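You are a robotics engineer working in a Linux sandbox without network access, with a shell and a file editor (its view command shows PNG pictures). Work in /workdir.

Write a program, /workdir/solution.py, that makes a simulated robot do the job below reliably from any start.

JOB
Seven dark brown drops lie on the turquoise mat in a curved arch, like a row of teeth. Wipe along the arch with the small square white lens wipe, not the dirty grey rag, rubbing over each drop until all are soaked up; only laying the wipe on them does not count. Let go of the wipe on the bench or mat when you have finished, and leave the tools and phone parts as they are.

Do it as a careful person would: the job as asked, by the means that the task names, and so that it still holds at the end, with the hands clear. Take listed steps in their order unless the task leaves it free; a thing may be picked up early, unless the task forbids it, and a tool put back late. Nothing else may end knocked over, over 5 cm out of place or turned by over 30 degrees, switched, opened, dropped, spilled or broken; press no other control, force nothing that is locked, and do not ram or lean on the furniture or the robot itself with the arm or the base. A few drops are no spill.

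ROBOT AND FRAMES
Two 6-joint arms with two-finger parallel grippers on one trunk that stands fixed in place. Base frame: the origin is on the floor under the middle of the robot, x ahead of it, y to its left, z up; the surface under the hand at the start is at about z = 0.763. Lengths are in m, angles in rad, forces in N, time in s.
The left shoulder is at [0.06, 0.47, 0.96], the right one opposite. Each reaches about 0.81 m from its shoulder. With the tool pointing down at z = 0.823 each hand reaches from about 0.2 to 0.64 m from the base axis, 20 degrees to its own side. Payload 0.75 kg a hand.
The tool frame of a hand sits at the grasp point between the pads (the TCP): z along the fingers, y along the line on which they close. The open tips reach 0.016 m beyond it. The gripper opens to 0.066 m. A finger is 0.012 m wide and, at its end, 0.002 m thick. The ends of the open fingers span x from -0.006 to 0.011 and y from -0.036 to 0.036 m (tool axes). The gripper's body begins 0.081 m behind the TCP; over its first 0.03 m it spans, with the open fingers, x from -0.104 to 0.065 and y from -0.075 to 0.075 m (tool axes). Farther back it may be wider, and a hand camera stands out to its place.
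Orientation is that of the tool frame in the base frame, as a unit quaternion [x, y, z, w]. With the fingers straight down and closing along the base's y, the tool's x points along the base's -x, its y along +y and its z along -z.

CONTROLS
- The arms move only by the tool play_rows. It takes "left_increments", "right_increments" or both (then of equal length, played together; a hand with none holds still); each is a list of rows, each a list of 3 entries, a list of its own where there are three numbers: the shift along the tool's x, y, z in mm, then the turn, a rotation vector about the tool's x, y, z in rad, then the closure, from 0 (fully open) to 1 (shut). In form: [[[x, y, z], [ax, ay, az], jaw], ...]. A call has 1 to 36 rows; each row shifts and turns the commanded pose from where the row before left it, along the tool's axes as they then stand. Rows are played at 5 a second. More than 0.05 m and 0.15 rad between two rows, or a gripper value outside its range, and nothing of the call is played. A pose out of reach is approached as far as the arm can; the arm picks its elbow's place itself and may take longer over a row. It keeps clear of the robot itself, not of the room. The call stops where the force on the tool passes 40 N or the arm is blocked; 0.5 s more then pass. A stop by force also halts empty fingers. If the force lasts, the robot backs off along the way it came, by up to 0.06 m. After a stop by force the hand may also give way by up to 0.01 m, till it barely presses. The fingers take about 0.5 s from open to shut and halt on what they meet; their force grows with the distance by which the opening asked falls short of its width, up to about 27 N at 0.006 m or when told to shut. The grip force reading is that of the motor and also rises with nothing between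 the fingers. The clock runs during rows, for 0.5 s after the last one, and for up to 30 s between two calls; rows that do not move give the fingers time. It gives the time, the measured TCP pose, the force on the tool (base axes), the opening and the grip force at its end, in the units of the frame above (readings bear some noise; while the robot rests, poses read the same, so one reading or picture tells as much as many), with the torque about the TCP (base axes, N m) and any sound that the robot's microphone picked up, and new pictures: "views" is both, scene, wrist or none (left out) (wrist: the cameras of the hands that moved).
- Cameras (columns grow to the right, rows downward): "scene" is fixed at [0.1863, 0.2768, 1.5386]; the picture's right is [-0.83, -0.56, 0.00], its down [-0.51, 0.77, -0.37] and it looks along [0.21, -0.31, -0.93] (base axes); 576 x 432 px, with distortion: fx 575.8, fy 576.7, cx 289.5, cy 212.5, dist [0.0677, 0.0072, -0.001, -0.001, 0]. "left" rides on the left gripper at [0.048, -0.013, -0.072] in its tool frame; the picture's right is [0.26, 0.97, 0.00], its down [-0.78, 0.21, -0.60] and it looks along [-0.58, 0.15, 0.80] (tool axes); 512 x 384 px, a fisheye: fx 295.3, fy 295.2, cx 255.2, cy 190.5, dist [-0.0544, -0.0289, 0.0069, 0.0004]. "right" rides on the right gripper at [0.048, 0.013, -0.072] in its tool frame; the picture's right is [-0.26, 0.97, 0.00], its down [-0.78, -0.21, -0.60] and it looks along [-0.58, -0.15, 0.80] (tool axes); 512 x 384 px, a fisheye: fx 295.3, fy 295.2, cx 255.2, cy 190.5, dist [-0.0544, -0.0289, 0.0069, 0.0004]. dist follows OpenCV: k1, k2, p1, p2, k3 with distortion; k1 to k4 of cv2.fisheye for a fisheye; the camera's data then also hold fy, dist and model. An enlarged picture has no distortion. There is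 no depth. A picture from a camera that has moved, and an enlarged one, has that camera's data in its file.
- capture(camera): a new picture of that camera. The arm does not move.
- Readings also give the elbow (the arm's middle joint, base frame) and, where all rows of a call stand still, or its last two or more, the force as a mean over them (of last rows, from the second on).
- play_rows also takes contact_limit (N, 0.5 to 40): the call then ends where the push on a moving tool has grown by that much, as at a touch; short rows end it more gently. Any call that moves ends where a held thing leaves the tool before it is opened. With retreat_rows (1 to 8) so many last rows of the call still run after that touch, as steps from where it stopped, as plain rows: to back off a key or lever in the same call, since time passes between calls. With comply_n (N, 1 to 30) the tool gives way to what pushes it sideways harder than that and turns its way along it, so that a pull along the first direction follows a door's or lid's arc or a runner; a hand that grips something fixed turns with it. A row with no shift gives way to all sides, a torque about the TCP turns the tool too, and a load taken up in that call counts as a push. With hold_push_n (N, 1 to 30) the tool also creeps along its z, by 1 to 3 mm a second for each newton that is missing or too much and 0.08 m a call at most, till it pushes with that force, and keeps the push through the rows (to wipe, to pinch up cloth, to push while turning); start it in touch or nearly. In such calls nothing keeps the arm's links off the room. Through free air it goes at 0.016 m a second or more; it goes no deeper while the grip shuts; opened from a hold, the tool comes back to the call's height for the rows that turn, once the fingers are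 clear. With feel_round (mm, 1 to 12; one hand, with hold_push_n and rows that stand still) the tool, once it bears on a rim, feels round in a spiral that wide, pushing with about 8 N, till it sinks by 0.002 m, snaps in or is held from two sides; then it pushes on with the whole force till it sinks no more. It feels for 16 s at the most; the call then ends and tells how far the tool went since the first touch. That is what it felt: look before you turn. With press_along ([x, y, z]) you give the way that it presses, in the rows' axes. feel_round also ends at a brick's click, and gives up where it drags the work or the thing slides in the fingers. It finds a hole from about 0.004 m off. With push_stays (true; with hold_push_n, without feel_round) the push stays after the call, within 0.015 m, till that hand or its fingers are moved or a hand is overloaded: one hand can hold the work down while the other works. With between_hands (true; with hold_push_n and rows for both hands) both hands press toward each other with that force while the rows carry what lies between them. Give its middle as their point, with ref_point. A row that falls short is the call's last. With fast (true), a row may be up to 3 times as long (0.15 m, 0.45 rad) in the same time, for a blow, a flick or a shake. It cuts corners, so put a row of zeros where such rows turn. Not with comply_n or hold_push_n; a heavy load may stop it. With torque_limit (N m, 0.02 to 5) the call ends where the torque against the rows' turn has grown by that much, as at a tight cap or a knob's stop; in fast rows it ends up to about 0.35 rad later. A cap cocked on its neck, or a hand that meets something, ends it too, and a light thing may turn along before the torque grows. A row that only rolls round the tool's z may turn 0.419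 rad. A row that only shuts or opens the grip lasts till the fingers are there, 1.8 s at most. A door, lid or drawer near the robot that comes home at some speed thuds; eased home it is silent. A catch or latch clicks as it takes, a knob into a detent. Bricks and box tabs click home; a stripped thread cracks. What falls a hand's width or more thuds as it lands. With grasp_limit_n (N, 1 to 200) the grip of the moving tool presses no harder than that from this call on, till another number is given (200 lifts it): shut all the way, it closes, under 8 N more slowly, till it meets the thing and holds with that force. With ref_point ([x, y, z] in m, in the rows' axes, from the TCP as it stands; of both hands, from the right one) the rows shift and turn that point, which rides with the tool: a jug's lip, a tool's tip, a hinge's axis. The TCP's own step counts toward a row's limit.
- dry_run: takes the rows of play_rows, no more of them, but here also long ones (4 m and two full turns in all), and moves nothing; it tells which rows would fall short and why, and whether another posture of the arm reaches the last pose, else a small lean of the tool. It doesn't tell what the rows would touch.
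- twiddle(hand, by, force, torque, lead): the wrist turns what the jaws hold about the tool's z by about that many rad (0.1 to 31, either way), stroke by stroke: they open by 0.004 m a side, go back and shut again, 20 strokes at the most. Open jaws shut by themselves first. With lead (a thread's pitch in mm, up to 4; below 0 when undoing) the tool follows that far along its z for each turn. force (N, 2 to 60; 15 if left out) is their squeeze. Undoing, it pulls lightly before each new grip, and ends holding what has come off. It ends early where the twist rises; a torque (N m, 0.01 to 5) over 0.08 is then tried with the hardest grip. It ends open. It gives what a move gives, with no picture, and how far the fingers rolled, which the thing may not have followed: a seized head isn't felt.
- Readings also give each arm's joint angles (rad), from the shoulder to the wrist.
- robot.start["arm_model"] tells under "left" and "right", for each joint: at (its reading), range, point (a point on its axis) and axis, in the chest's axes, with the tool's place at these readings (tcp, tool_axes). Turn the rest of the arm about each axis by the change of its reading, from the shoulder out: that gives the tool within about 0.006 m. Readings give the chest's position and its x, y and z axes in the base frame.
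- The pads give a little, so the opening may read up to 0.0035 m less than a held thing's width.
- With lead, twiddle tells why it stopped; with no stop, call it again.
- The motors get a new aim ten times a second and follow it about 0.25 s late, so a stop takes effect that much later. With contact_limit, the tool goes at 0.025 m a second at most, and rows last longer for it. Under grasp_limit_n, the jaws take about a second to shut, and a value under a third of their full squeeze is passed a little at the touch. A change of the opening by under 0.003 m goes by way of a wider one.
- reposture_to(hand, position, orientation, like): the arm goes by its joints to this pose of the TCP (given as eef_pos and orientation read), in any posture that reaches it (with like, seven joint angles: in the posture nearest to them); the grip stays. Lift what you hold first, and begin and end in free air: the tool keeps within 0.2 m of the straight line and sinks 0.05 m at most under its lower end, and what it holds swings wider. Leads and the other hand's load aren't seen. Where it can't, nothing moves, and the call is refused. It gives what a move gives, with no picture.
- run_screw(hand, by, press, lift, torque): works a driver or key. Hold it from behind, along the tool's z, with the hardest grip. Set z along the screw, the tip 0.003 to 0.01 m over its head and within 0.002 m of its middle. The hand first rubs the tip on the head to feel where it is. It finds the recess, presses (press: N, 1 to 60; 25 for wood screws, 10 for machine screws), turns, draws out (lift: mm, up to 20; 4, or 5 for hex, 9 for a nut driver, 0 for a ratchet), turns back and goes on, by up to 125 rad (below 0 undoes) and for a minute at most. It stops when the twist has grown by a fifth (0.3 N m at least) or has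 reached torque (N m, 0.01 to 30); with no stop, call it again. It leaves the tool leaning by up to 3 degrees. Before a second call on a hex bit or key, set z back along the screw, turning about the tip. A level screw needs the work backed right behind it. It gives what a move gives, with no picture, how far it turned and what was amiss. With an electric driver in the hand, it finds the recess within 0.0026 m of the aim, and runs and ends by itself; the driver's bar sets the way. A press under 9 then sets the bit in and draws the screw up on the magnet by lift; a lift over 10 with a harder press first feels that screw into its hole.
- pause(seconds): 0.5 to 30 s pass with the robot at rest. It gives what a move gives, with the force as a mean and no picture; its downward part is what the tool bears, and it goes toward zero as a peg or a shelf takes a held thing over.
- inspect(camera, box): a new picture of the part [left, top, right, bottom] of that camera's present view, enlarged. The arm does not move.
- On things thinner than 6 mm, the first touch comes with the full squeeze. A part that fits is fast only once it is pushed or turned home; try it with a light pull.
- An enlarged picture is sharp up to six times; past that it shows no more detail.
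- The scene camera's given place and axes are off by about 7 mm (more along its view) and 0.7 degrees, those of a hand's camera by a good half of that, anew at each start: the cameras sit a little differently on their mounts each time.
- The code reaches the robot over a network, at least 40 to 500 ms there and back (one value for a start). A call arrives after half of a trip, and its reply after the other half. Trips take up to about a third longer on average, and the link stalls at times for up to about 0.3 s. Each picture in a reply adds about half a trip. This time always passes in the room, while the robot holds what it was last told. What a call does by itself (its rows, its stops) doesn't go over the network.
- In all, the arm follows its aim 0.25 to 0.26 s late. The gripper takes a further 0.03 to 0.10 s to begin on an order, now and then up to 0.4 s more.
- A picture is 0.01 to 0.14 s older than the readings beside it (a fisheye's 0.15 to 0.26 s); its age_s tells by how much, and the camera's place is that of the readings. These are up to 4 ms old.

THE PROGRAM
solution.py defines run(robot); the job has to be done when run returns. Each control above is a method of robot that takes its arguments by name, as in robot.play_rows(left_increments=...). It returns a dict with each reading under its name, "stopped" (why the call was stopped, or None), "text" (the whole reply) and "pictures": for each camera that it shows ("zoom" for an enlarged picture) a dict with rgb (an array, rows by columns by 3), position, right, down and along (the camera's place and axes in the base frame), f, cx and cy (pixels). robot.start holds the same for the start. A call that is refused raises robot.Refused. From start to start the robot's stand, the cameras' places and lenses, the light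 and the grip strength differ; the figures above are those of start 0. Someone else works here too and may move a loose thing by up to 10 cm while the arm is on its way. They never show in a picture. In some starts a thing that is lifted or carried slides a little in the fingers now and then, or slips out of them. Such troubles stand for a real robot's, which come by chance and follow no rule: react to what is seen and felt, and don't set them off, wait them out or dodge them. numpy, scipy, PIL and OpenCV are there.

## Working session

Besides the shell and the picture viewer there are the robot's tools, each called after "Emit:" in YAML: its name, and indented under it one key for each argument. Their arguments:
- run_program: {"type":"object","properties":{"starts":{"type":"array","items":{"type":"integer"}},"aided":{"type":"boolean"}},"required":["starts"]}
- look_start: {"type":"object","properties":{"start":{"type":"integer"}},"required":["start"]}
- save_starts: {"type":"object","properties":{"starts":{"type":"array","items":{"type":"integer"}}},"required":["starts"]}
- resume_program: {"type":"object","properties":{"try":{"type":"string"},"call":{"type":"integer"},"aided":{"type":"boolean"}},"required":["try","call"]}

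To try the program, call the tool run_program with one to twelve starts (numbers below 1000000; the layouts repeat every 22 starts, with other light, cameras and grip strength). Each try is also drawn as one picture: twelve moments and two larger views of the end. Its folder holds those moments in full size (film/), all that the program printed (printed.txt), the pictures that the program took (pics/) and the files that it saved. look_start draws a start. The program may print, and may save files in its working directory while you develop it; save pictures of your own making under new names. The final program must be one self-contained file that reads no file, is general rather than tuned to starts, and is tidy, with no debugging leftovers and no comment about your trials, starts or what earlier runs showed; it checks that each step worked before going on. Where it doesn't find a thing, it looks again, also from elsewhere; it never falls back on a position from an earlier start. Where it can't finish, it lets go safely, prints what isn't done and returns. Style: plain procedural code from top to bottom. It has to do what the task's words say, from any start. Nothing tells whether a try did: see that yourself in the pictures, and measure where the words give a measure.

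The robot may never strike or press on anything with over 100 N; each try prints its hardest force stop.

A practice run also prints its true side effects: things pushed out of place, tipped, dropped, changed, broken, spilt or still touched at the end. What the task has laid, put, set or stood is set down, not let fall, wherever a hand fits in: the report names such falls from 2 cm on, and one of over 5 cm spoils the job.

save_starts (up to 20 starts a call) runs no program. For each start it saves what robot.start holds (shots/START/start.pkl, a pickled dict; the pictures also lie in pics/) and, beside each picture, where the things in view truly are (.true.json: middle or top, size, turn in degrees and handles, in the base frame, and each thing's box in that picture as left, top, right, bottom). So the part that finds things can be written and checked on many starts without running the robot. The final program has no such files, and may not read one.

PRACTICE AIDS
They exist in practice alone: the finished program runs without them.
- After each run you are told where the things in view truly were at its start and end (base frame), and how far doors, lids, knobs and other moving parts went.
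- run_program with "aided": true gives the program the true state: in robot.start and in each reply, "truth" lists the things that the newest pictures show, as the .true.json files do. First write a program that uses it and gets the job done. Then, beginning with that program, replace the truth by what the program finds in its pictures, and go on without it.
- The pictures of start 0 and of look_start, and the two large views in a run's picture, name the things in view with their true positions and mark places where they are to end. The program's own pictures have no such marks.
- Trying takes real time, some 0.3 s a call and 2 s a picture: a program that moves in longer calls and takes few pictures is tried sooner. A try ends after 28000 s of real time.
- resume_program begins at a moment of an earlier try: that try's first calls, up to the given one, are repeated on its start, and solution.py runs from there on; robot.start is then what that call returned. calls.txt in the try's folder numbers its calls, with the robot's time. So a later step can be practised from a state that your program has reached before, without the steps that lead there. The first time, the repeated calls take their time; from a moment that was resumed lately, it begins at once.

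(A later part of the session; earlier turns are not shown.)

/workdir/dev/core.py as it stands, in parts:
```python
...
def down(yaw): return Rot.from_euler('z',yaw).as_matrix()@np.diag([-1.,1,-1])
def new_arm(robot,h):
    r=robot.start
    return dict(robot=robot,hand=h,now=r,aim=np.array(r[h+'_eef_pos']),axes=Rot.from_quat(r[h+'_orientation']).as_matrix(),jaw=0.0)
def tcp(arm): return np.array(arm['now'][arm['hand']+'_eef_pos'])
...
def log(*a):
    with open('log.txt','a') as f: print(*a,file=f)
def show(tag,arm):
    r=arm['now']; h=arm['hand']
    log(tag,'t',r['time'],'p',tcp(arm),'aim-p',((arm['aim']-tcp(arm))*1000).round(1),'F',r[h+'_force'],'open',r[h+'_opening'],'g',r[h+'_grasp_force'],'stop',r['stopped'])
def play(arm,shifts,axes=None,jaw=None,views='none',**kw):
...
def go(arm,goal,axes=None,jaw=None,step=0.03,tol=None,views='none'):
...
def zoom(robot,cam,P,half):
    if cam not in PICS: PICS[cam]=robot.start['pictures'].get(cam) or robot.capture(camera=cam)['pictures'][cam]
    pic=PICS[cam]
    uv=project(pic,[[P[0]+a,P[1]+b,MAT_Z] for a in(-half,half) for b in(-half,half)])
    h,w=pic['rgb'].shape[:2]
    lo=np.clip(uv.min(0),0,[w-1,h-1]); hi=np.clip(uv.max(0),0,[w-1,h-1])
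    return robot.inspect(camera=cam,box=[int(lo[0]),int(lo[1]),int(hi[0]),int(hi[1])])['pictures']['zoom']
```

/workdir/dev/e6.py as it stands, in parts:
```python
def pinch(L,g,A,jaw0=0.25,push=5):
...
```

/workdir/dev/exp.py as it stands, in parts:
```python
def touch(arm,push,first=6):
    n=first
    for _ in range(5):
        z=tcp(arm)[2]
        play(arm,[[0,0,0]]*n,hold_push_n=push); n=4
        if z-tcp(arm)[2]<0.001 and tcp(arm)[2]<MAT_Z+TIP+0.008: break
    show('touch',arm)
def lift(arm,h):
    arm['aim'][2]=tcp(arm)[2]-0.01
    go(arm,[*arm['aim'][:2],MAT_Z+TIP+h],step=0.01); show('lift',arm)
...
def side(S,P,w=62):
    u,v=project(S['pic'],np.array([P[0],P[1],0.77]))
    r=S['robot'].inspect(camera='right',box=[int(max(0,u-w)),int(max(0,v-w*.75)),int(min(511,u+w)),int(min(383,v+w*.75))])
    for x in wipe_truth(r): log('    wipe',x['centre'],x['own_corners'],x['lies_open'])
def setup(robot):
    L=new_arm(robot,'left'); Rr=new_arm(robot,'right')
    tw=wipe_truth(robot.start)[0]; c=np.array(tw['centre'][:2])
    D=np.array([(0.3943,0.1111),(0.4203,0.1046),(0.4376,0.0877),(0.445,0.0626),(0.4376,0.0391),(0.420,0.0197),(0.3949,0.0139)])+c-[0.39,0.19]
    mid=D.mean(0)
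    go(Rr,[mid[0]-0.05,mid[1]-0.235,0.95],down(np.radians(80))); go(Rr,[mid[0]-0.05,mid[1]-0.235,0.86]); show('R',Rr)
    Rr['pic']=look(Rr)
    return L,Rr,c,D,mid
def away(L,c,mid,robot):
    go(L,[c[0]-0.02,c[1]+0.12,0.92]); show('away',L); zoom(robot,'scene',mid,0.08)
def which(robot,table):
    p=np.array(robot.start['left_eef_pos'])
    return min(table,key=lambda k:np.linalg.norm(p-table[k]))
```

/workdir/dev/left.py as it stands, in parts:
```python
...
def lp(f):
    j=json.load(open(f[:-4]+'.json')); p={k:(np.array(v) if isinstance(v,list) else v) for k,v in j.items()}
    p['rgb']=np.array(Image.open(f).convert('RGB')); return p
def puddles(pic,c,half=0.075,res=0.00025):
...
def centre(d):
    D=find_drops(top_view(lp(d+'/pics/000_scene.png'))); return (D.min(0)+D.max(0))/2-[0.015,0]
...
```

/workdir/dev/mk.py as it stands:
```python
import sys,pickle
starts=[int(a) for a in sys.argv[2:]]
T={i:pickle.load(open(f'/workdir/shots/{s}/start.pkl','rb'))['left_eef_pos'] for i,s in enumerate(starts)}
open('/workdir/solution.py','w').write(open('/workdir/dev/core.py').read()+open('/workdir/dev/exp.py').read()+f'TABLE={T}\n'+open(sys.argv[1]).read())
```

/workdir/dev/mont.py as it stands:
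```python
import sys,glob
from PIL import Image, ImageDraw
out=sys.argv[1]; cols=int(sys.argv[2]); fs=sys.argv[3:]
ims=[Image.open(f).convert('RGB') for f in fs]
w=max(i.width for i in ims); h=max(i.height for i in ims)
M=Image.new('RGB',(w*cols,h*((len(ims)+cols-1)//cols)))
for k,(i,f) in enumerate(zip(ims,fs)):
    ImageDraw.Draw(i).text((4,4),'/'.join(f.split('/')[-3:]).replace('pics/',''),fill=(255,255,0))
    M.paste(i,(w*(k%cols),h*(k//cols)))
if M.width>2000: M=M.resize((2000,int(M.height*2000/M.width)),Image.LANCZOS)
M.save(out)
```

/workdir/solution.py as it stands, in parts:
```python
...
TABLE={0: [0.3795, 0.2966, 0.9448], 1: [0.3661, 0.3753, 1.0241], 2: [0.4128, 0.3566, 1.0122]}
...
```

View /tmp/m.png

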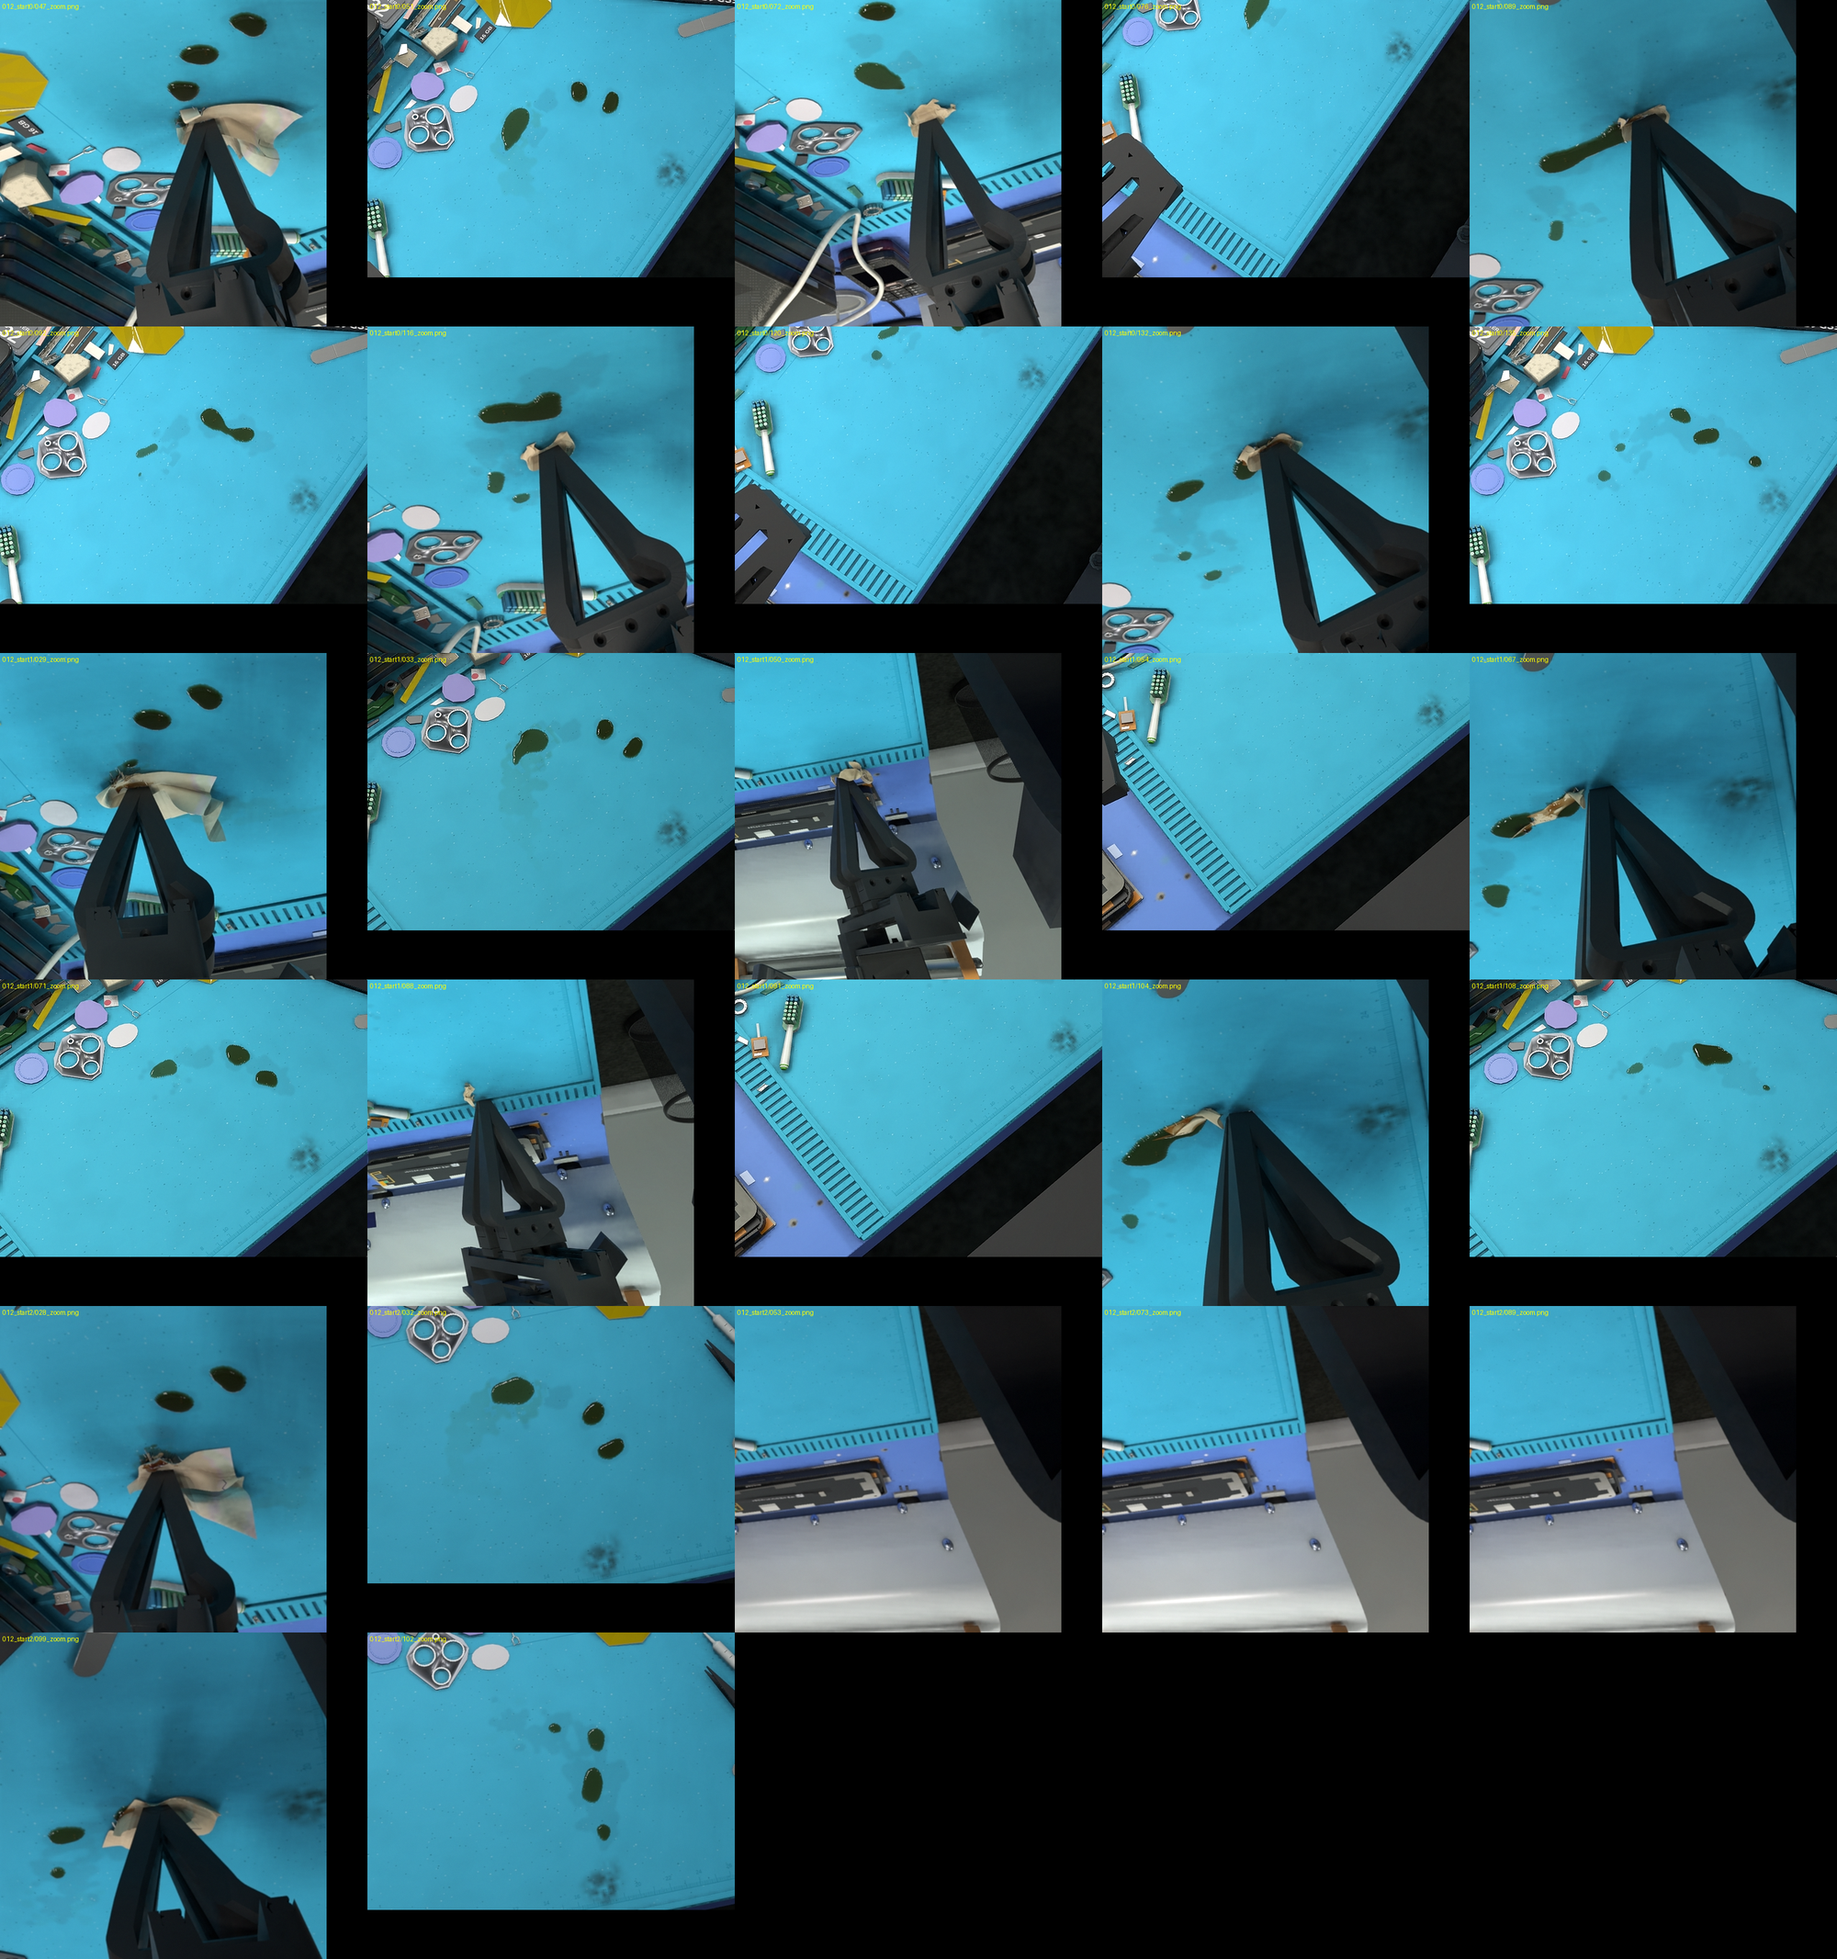

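```bash
cd /workdir; tail -3 runs/011_start2/calls.txt; cat > dev/e7.py <<'E'
def run(robot):
    mid=[0.41,0.115]; c=np.array([0.39,0.24])
    L=new_arm(robot,'left'); L['jaw']=1.0
    g=np.array([0.388,0.158])
    go(L,[*tcp(L)[:2],0.90]); go(L,[*g,0.87],down(0)); go(L,[*g,0.82],tol=0.003,step=0.01);  go(L,[*g,0.786],tol=0.002,step=0.004); show('low',L); robot.capture(camera='left')
    robot.pause(seconds=30); robot.capture(camera='left')
    lift(L,0.07); away(L,c,mid,robot)
    go(L,[*g,0.85]); go(L,[*g,0.79],tol=0.004); play(L,[[0,0,0]],grasp_limit_n=200); touch(L,12)
    for rep in range(3):
        t=np.linspace(0,1,37); P=0.022*np.stack([np.sin(4*np.pi*t),np.sin(2*np.pi*t)],-1)
        play(L,[[*d,0] for d in np.diff(P,axis=0)],hold_push_n=12); show('rub',L)
    robot.capture(camera='left')
    lift(L,0.07); away(L,c,mid,robot)
    g=np.array([0.36,0.12])
    go(L,[*g,0.85]); go(L,[*g,0.79],tol=0.004); touch(L,2)
    play(L,[[0,0,0]]*3,jaw=0.3); robot.capture(camera='left')
    for yaw in (0,0.8,1.5):
        lift(L,0.04); go(L,[*g,0.82],down(yaw),jaw=0.1); robot.capture(camera='left'); go(L,[*g,0.79],tol=0.004); touch(L,3)
        play(L,[[0,0,0]]*3,jaw=1.0,hold_push_n=3); show('squeeze',L); robot.pause(seconds=5); robot.capture(camera='left')
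        if yaw<1: play(L,[[0,0,0]]*3,jaw=0.3)
    lift(L,0.07); go(L,L['aim'],down(0)); away(L,c,mid,robot)
E
python3 dev/mk.py dev/e7.py 2
```

```text
66 336.5 s capture
67 339.2 s play_rows
68 339.4 s inspect
```

Emit:
resume_program:
  try: "011_start2"
  call: 68

```text
start 2: the program ran to its end; ended at 491 s after 71 calls; force stops 3, the hardest at 40 N; side effects: wipe is still touched; picture: runs/013_start2/film.png
truly, at the start (base frame, m): lens wipe middle [0.39, 0.24, 0.764], its own corners [[0.365, 0.292, 0.767], [0.343, 0.206, 0.763], [0.415, 0.189, 0.764], [0.436, 0.274, 0.766]], 100% lying open; steel spatula middle [0.358, -0.054, 0.765], turned 54.0 degrees; new screen middle [0.443, 0.38, 0.769], turned -178.0 degrees; spray pump middle [0.635, 0.427, 0.924], slid to -0.0 (shut 0.0, open 0.006); open phone frame middle [0.435, 0.378, 0.765], turned 179.0 degrees; black tweezers arm middle [0.396, -0.049, 0.767], turned to 3.0 degrees (shut 3.0, open 0.0); backlight panel middle [0.427, 0.375, 0.761], turned -177.0 degrees; film tab middle [0.397, 0.336, 0.76], turned -90.0 degrees; black tweezers middle [0.403, -0.045, 0.764], turned 29.0 degrees; glue crumb middle [0.347, -0.119, 0.764], turned -90.0 degrees; glue syringe plunger middle [0.417, -0.058, 0.766], slid to 0.0 (shut 0.0, open 0.019); charging port flex middle [0.484, 0.266, 0.766], turned -118.0 degrees; contact strip middle [0.344, 0.427, 0.76], turned -90.0 degrees; contact strip middle [0.338, 0.429, 0.76], turned -90.0 degrees; glue syringe middle [0.449, -0.039, 0.766], turned -150.0 degrees; tape wad middle [0.341, 0.442, 0.761], turned -90.0 degrees
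truly, at the end (base frame, m): lens wipe middle [0.372, 0.359, 0.903], its own corners [[0.368, 0.359, 0.901], [0.368, 0.359, 0.901], [0.367, 0.359, 0.902], [0.377, 0.359, 0.901]], 3% lying open; flux syringe plunger middle [0.387, -0.14, 0.766], slid to 0.0 (shut 0.0, open 0.019); glue crumb middle [0.347, -0.119, 0.764], turned -90.0 degrees; flux syringe middle [0.424, -0.129, 0.766], turned -164.0 degrees; steel tweezers arm middle [0.413, -0.158, 0.767], turned to 3.0 degrees (shut 3.0, open 0.0); steel tweezers middle [0.419, -0.156, 0.764], turned 16.0 degrees; data plug middle [0.341, -0.181, 0.768], turned 165.0 degrees; steel spatula middle [0.358, -0.054, 0.765], turned 54.0 degrees; black tweezers arm middle [0.396, -0.049, 0.767], turned to 3.0 degrees (shut 3.0, open 0.0); black tweezers middle [0.403, -0.045, 0.764], turned 29.0 degrees; glue syringe plunger middle [0.417, -0.058, 0.766], slid to 0.0 (shut 0.0, open 0.019); abrasive pad middle [0.358, -0.213, 0.767], turned -91.0 degrees; back film middle [0.419, -0.196, 0.766], turned -90.0 degrees; steel spudger middle [0.442, -0.08, 0.766], turned 23.0 degrees; glue syringe middle [0.449, -0.039, 0.766], turned -150.0 degrees; film tab middle [0.397, 0.336, 0.76], turned -90.0 degrees
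truly, parts that move: spray pump slides from 0 (shut) to 6 (open) mm: -0 at the start, -0 to -0 on the way, -0 at the end; black tweezers arm turns from 3 (shut) to 0 (open) degrees: 3 at the start, 3 to 3 on the way, 3 at the end; glue syringe plunger slides from 0 (shut) to 19 (open) mm: 0 at the start, 0 to 0 on the way, 0 at the end; flux syringe plunger slides from 0 (shut) to 19 (open) mm: 0 at the start, 0 to 0 on the way, 0 at the end; steel tweezers arm turns from 3 (shut) to 0 (open) degrees: 3 at the start, 3 to 3 on the way, 3 at the end
```

```bash
cd /workdir; python3 dev/mont.py /tmp/m.png 4 $(ls runs/013_start2/pics/*{zoom,left}.png | sort); grep -E "low|rub|squeeze|STOP" runs/013_start2/log.txt | cut -c1-170; python3 - <<'E'
import sys; sys.path.insert(0,'/workdir/dev')
from left import *
c=centre('runs/009_start2')
for f in sorted(glob.glob('runs/013_start2/pics/*zoom.png')): print(f,[x[:2] for x in puddles(lp(f),c)])
E
```

```text
low t 351.1 p [0.388  0.1575 0.7841] aim-p [-6.2 -2.  -8.5] F [5.7, -5.2, 3.6] open 0.0018 g 1.4 stop None
STOP stopped in row 19 (left hand): the force on the tool passed its limit at 40 N (the readings are from after the stop); the commanded pose is now the measured one time
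rub t 401.3 p [0.3921 0.1678 0.7811] aim-p [0. 0. 0.] F [11.5, -11.4, 2.1] open 0.0016 g 33.0 stop stopped in row 19 (left hand): the force on the tool passed its limit a
STOP stopped in row 19 (left hand): the force on the tool passed its limit at 40 N (the readings are from after the stop); the commanded pose is now the measured one time
rub t 405.8 p [0.3957 0.1791 0.7808] aim-p [0. 0. 0.] F [9.8, -7.9, 2.8] open 0.0016 g 32.8 stop stopped in row 19 (left hand): the force on the tool passed its limit at 
STOP stopped in row 19 (left hand): the force on the tool passed its limit at 40 N (the readings are from after the stop); the commanded pose is now the measured one time
rub t 410.2 p [0.4    0.1893 0.7812] aim-p [0. 0. 0.] F [8.5, -6.5, 4.8] open 0.0016 g 32.6 stop stopped in row 19 (left hand): the force on the tool passed its limit at 
squeeze t 437.1 p [0.3603 0.119  0.78  ] aim-p [-2.4  3.7  0. ] F [-2.3, 0.3, 8.2] open 0.0024 g 32.8 stop None
squeeze t 456.5 p [0.3595 0.1207 0.7798] aim-p [-0.7  0.6  1.7] F [-1.1, 0.0, 11.7] open 0.0026 g 32.9 stop None
squeeze t 476.4 p [0.3585 0.1178 0.7798] aim-p [-0.8  3.7  0. ] F [0.4, 0.5, 9.4] open 0.0022 g 33.6 stop None
runs/013_start2/pics/088_zoom.png [(54, 91), (125, 239), (148, 301), (163, 269)]
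runs/013_start2/pics/105_zoom.png [(64, 103), (126, 241), (147, 300), (163, 270)]
runs/013_start2/pics/119_zoom.png [(36, 61), (125, 241), (148, 300), (164, 271)]
runs/013_start2/pics/165_zoom.png [(37, 62), (126, 240), (147, 300), (163, 269)]
```

View /tmp/m.png

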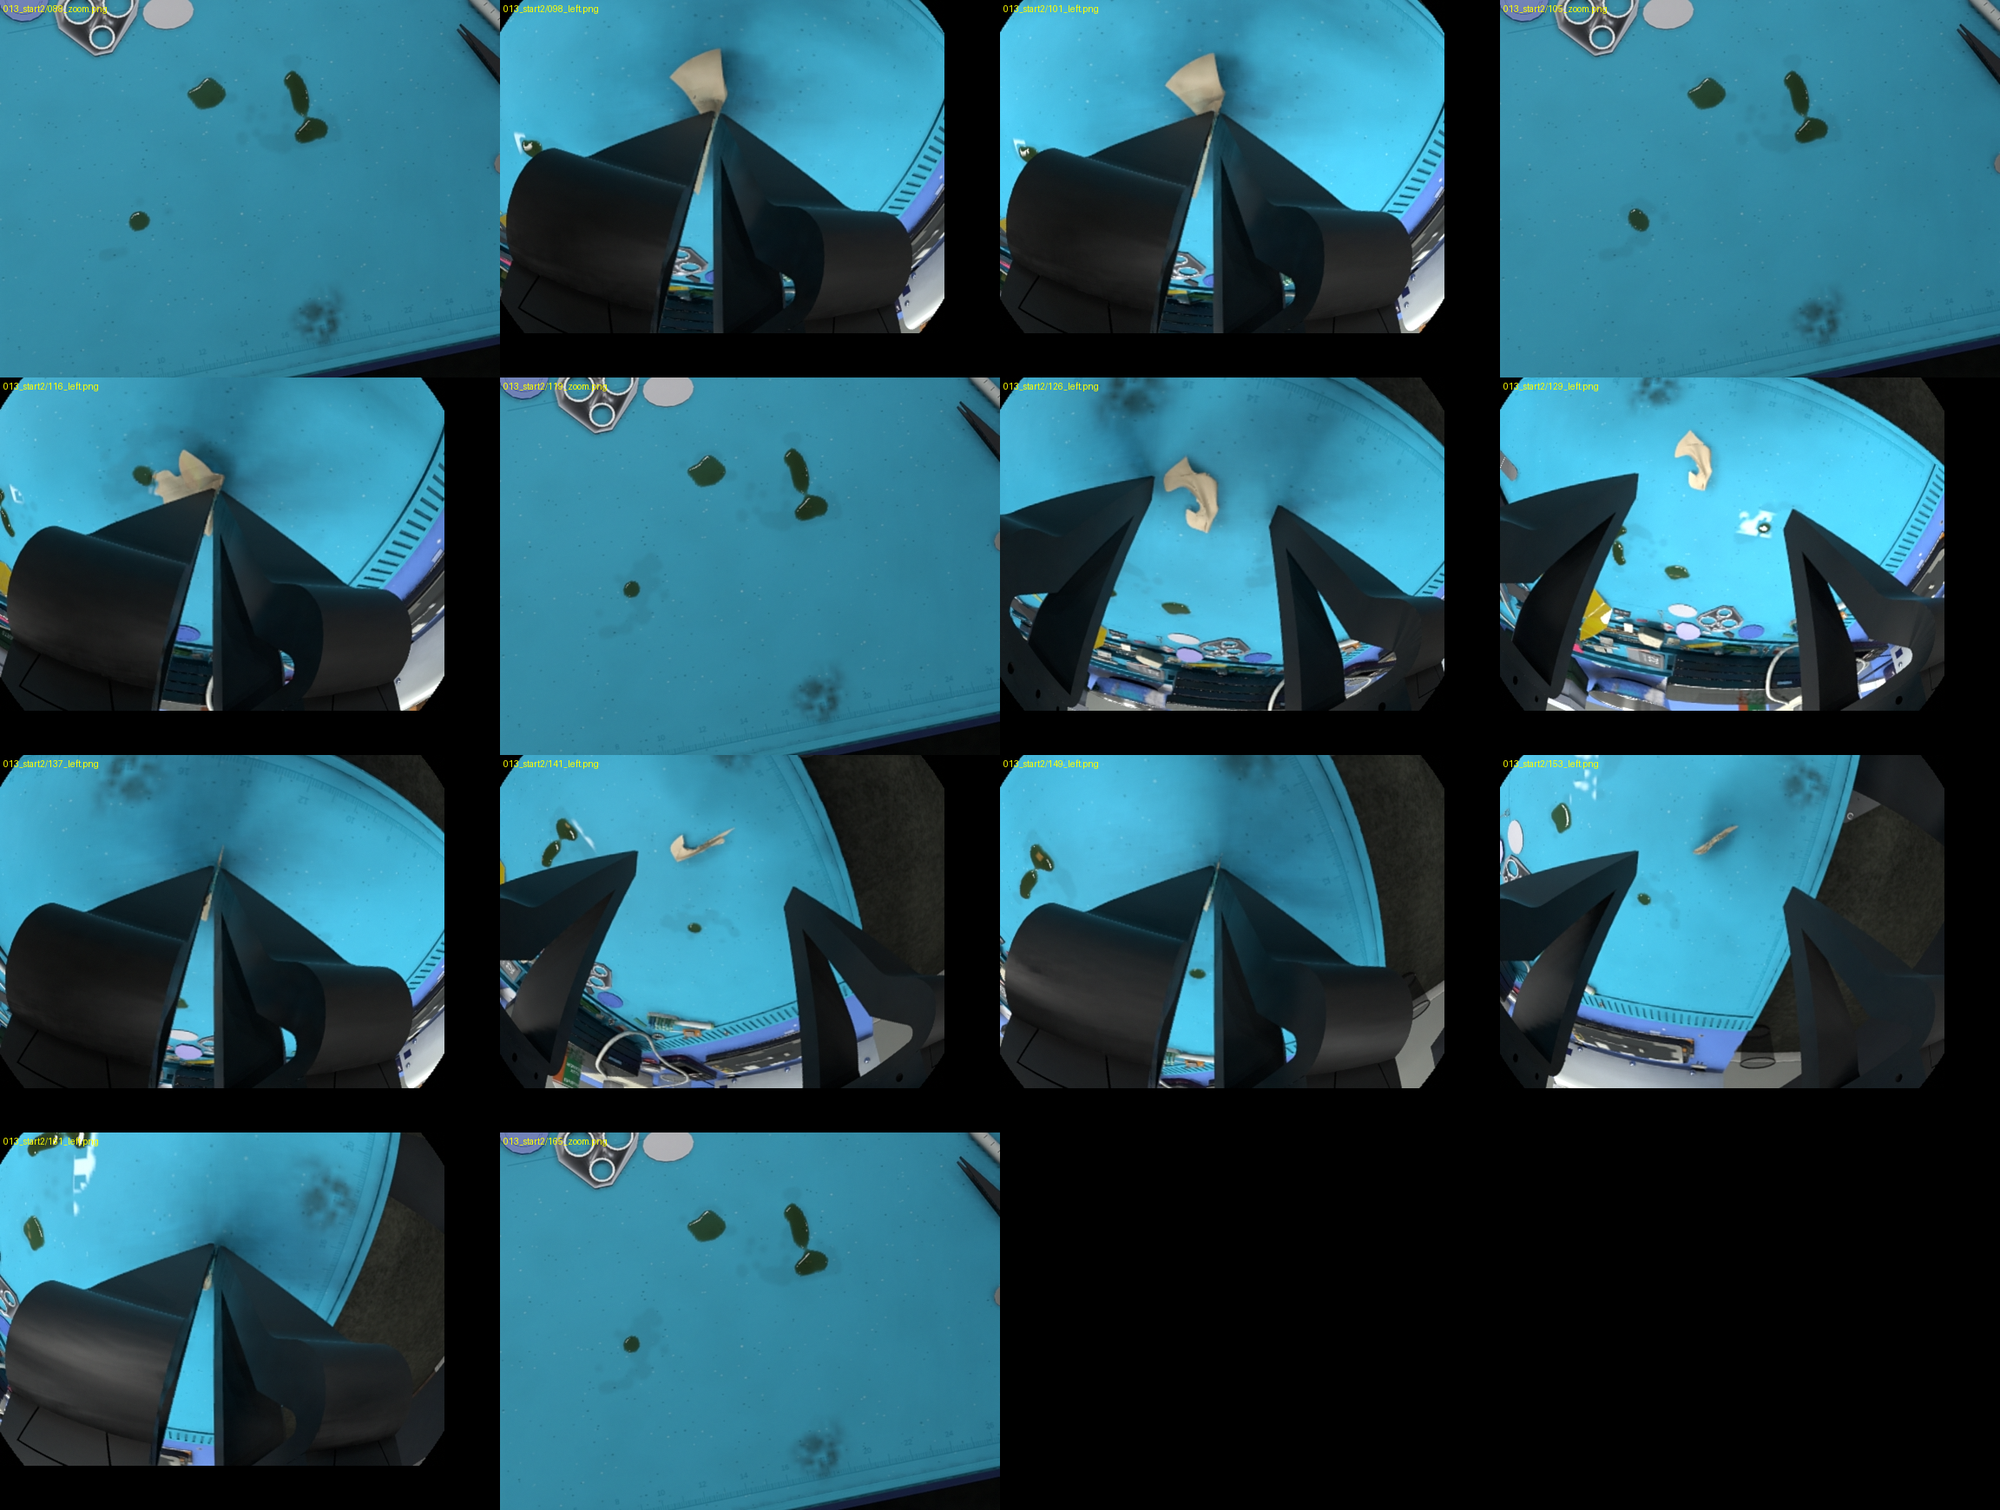

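```bash
cd /workdir; cat > dev/e7.py <<'E'
def run(robot):
    mid=[0.41,0.115]
    for k in range(6):
        for _ in range(10): robot.pause(seconds=30)
        zoom(robot,'scene',mid,0.08)
    L=new_arm(robot,'left'); L['jaw']=0.65
    g=np.array([0.42,0.05])
    go(L,[*g,0.85],down(0)); go(L,[*g,0.80],tol=0.003);  go(L,[*g,0.7835],tol=0.0015,step=0.004); show('low',L)
    play(L,[[0,0,0]]*2,jaw=1.0,grasp_limit_n=3); show('close',L)
    go(L,[*g,0.80],step=0.004); show('up',L)
    go(L,[0.40,0.03,0.86],step=0.005); show('up',L)
    away(L,np.array([0.39,0.24]),mid,robot)
    for g in ([0.388,0.158],[0.445,0.113]):
        go(L,[*g,0.87]); go(L,[*g,0.82],tol=0.003,step=0.01);  go(L,[*g,0.786],tol=0.002,step=0.004); robot.pause(seconds=10); lift(L,0.07)
    away(L,np.array([0.39,0.24]),mid,robot)
E
python3 dev/mk.py dev/e7.py 2
```

```text
(no output)
```

Emit:
resume_program:
  try: "009_start2"
  call: 38

```text
start 2: the program ran to its end; ended at 1982 s after 97 calls; force stops 0; side effects: wipe is still touched; picture: runs/014_start2/film.png
truly, at the start (base frame, m): lens wipe middle [0.39, 0.24, 0.764], its own corners [[0.365, 0.292, 0.767], [0.343, 0.206, 0.763], [0.415, 0.189, 0.764], [0.436, 0.274, 0.766]], 100% lying open; steel spatula middle [0.358, -0.054, 0.765], turned 54.0 degrees; new screen middle [0.443, 0.38, 0.769], turned -178.0 degrees; spray pump middle [0.635, 0.427, 0.924], slid to -0.0 (shut 0.0, open 0.006); open phone frame middle [0.435, 0.378, 0.765], turned 179.0 degrees; black tweezers arm middle [0.396, -0.049, 0.767], turned to 3.0 degrees (shut 3.0, open 0.0); backlight panel middle [0.427, 0.375, 0.761], turned -177.0 degrees; film tab middle [0.397, 0.336, 0.76], turned -90.0 degrees; black tweezers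 middle [0.403, -0.045, 0.764], turned 29.0 degrees; glue crumb middle [0.347, -0.119, 0.764], turned -90.0 degrees; glue syringe plunger middle [0.417, -0.058, 0.766], slid to 0.0 (shut 0.0, open 0.019); charging port flex middle [0.484, 0.266, 0.766], turned -118.0 degrees; contact strip middle [0.344, 0.427, 0.76], turned -90.0 degrees; contact strip middle [0.338, 0.429, 0.76], turned -90.0 degrees; glue syringe middle [0.449, -0.039, 0.766], turned -150.0 degrees; tape wad middle [0.341, 0.442, 0.761], turned -90.0 degrees
truly, at the end (base frame, m): lens wipe middle [0.372, 0.362, 0.89], its own corners [[0.356, 0.372, 0.878], [0.36, 0.349, 0.903], [0.384, 0.351, 0.891], [0.395, 0.36, 0.869]], 13% lying open; flux syringe plunger middle [0.387, -0.14, 0.766], slid to 0.0 (shut 0.0, open 0.019); glue crumb middle [0.347, -0.119, 0.764], turned -90.0 degrees; flux syringe middle [0.424, -0.129, 0.766], turned -164.0 degrees; steel tweezers arm middle [0.413, -0.158, 0.767], turned to 3.0 degrees (shut 3.0, open 0.0); steel tweezers middle [0.419, -0.156, 0.764], turned 16.0 degrees; data plug middle [0.341, -0.181, 0.768], turned 165.0 degrees; steel spatula middle [0.358, -0.054, 0.765], turned 54.0 degrees; black tweezers arm middle [0.396, -0.049, 0.767], turned to 3.0 degrees (shut 3.0, open 0.0); black tweezers middle [0.403, -0.045, 0.764], turned 29.0 degrees; glue syringe plunger middle [0.417, -0.058, 0.766], slid to 0.0 (shut 0.0, open 0.019); abrasive pad middle [0.358, -0.213, 0.767], turned -91.0 degrees; back film middle [0.419, -0.196, 0.766], turned -90.0 degrees; steel spudger middle [0.442, -0.08, 0.766], turned 23.0 degrees; glue syringe middle [0.449, -0.039, 0.766], turned -150.0 degrees; film tab middle [0.397, 0.336, 0.76], turned -90.0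 degrees
truly, parts that move: spray pump slides from 0 (shut) to 6 (open) mm: -0 at the start, -0 to -0 on the way, -0 at the end; black tweezers arm turns from 3 (shut) to 0 (open) degrees: 3 at the start, 3 to 3 on the way, 3 at the end; glue syringe plunger slides from 0 (shut) to 19 (open) mm: 0 at the start, 0 to 0 on the way, 0 at the end; flux syringe plunger slides from 0 (shut) to 19 (open) mm: 0 at the start, 0 to 0 on the way, 0 at the end; steel tweezers arm turns from 3 (shut) to 0 (open) degrees: 3 at the start, 3 to 3 on the way, 3 at the end
```

```bash
cd /workdir; python3 dev/mont.py /tmp/m.png 3 $(ls runs/014_start2/pics/*zoom.png | sort); python3 - <<'E'
import sys; sys.path.insert(0,'/workdir/dev')
from left import *
c=centre('runs/009_start2')
for f in sorted(glob.glob('runs/014_start2/pics/*zoom.png')): print(f,[x[:2] for x in puddles(lp(f),c)])
E
```

```text
runs/014_start2/pics/048_zoom.png [(54, 90), (140, 227)]
runs/014_start2/pics/070_zoom.png [(55, 93), (140, 227)]
runs/014_start2/pics/089_zoom.png [(55, 93), (141, 228)]
runs/014_start2/pics/105_zoom.png [(55, 93), (141, 228)]
runs/014_start2/pics/121_zoom.png [(55, 92), (141, 228)]
runs/014_start2/pics/135_zoom.png [(55, 93), (141, 229)]
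runs/014_start2/pics/149_zoom.png [(55, 93), (141, 229)]
runs/014_start2/pics/160_zoom.png [(55, 92), (283, 590), (173, 291)]
runs/014_start2/pics/180_zoom.png [(40, 68), (283, 589), (230, 362)]
```

View /tmp/m.png

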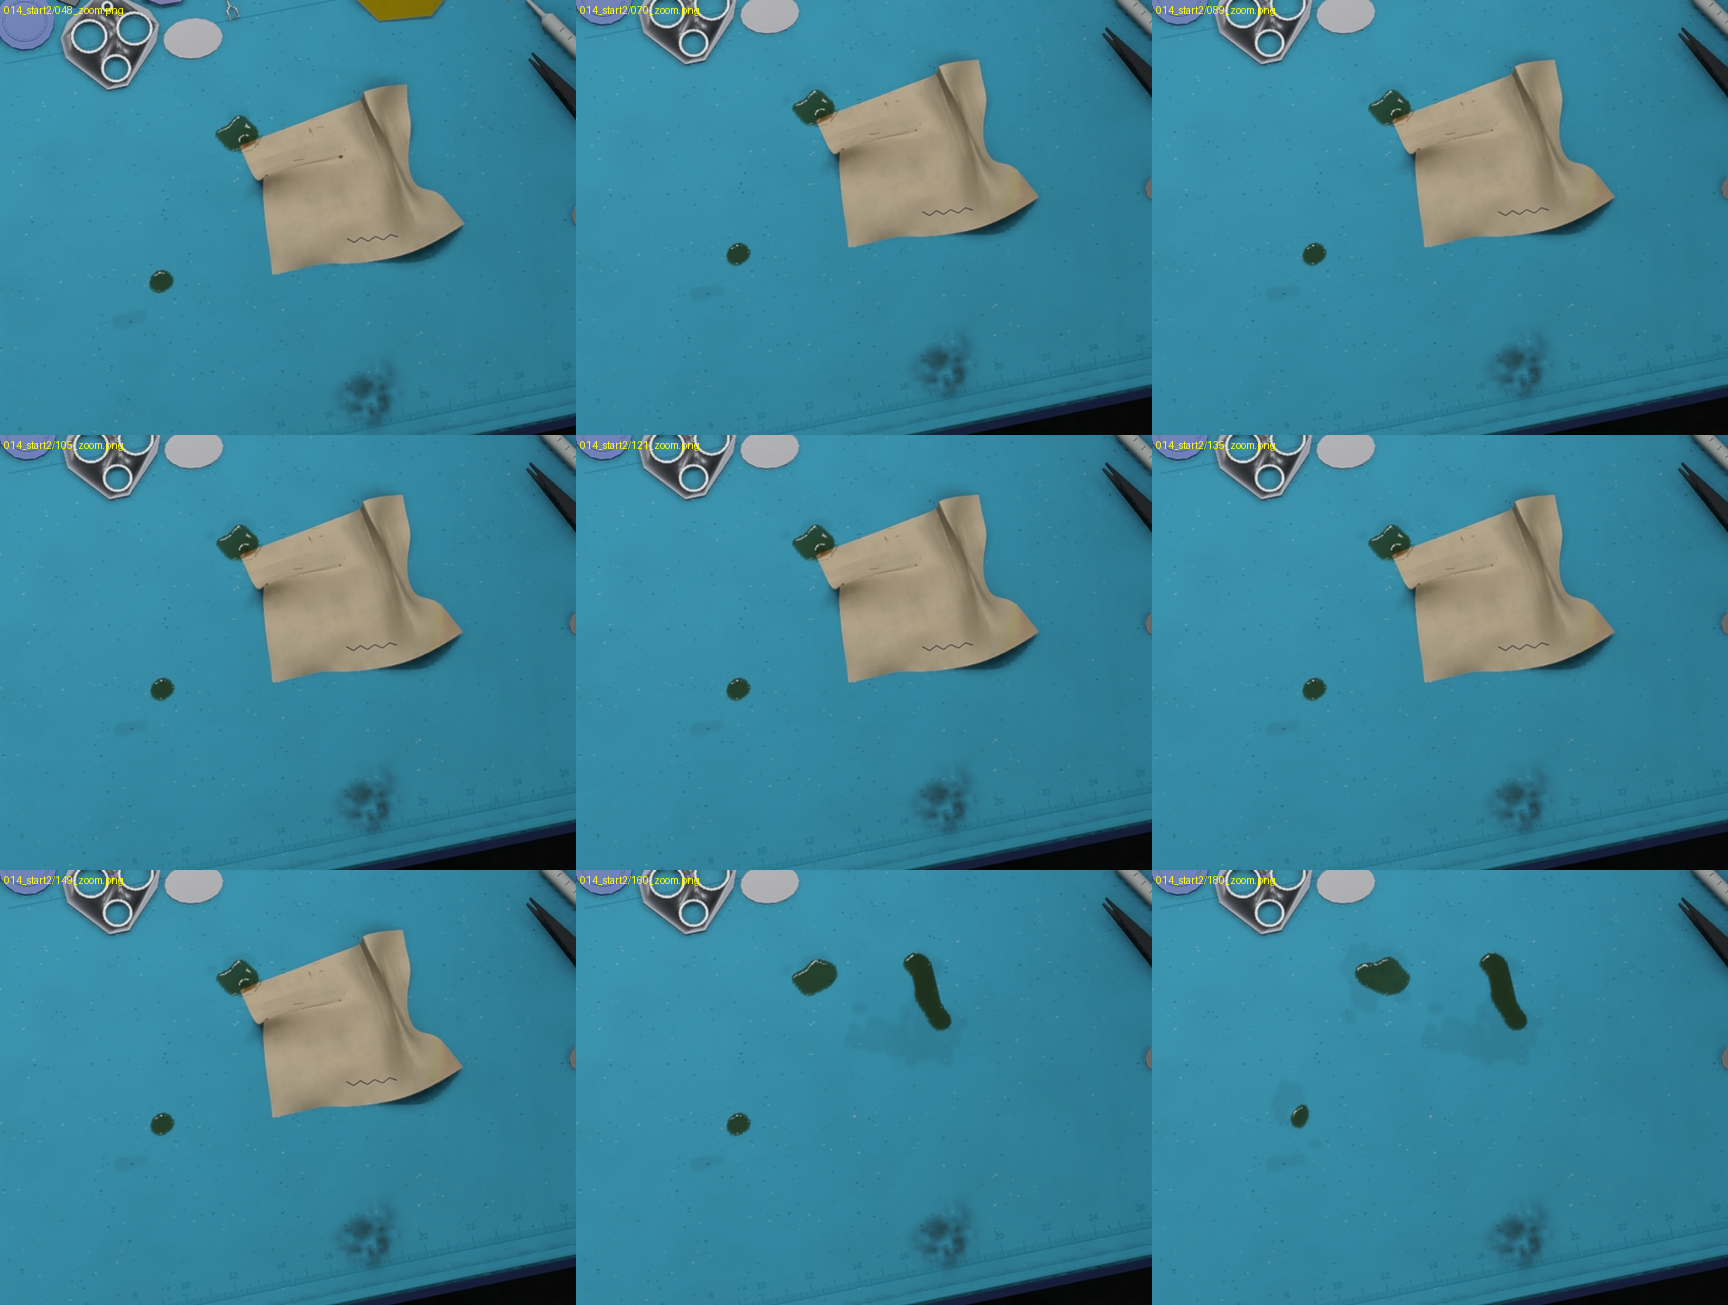

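```bash
cd /workdir; python3 - <<'E'
s=open('dev/e6.py').read()
open('dev/e9.py','w').write(s[:s.index('def run')]+'''
def resample(P,step):
    P=np.asarray(P,float); s=np.r_[0,np.cumsum(np.linalg.norm(np.diff(P,axis=0),axis=1))]
    t=np.linspace(0,s[-1],max(2,int(np.ceil(s[-1]/step))+1))
    return np.stack([np.interp(t,s,P[:,k]) for k in range(P.shape[1])],-1)
def stroke(L,P,push,step=0.007,lead=0.012):
    Q=resample([tcp(L)[:2],*P],step); T=np.diff(Q,axis=0); T/=np.linalg.norm(T,axis=1)[:,None]+1e-9
    A=Q[1:]+lead*T
    R=resample([L['aim'][:2],*A],step)
    d=[[*x,0] for x in np.diff(R,axis=0)]
    for i in range(0,len(d),36):
        play(L,d[i:i+36],**(dict(hold_push_n=push) if push else {}))
        if L['now']['stopped']: break
    show('stroke err %s'%((tcp(L)[:2]-Q[-1])*1000).round(1),L)
def run(robot):
    v=which(robot,TABLE); log('variant',v)
    L,S,c,D,mid=setup(robot)
    A=down(np.radians(-14))
    path=np.array([D[0]+0.7*(D[0]-D[1]),*D,D[-1]+0.5*(D[-1]-D[-2])])
    z0=pinch(L,c+[0.010,0],A)
    push=[2,0,1][v]
    def land(p):
        go(L,[*p,0.82],down(0)); go(L,[*p,0.792],tol=0.004)
        if push: touch(L,push)
        else: go(L,[*p,z0+0.004],tol=0.002,step=0.004)
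    land(path[0])
    stroke(L,path[1:],push); side(S,tcp(L)); stroke(L,path[-2::-1],push); side(S,tcp(L))
    lift(L,0.05); away(L,c,mid,robot)
    ax=D[3][0]; y0,y1=D[0][1]+0.025,D[-1][1]-0.02
    for k in range(4):
        if v<2:
            xs=ax+0.004-0.017*np.arange(6)-0.008*(k%2)
            land([xs[0],y0])
            for i,x in enumerate(xs):
                stroke(L,[[x,y0],[x,y1]] if i%2==0 else [[x,y1],[x,y0]],push)
        else:
            land([ax,mid[1]])
            for i in range(3):
                r=np.array([0.05-0.008*i,0.07-0.015*i]); o=np.array([ax-0.045,mid[1]]); t=np.linspace(0,2*np.pi,40)[1:]*(1 if k%2 else -1)
                stroke(L,o+r*np.stack([np.cos(t),np.sin(t)],-1),push)
        side(S,tcp(L)); lift(L,0.05); away(L,c,mid-[0.015,0],robot)
''')
E
python3 dev/mk.py dev/e9.py 1 2 7
```

```text
(no output)
```

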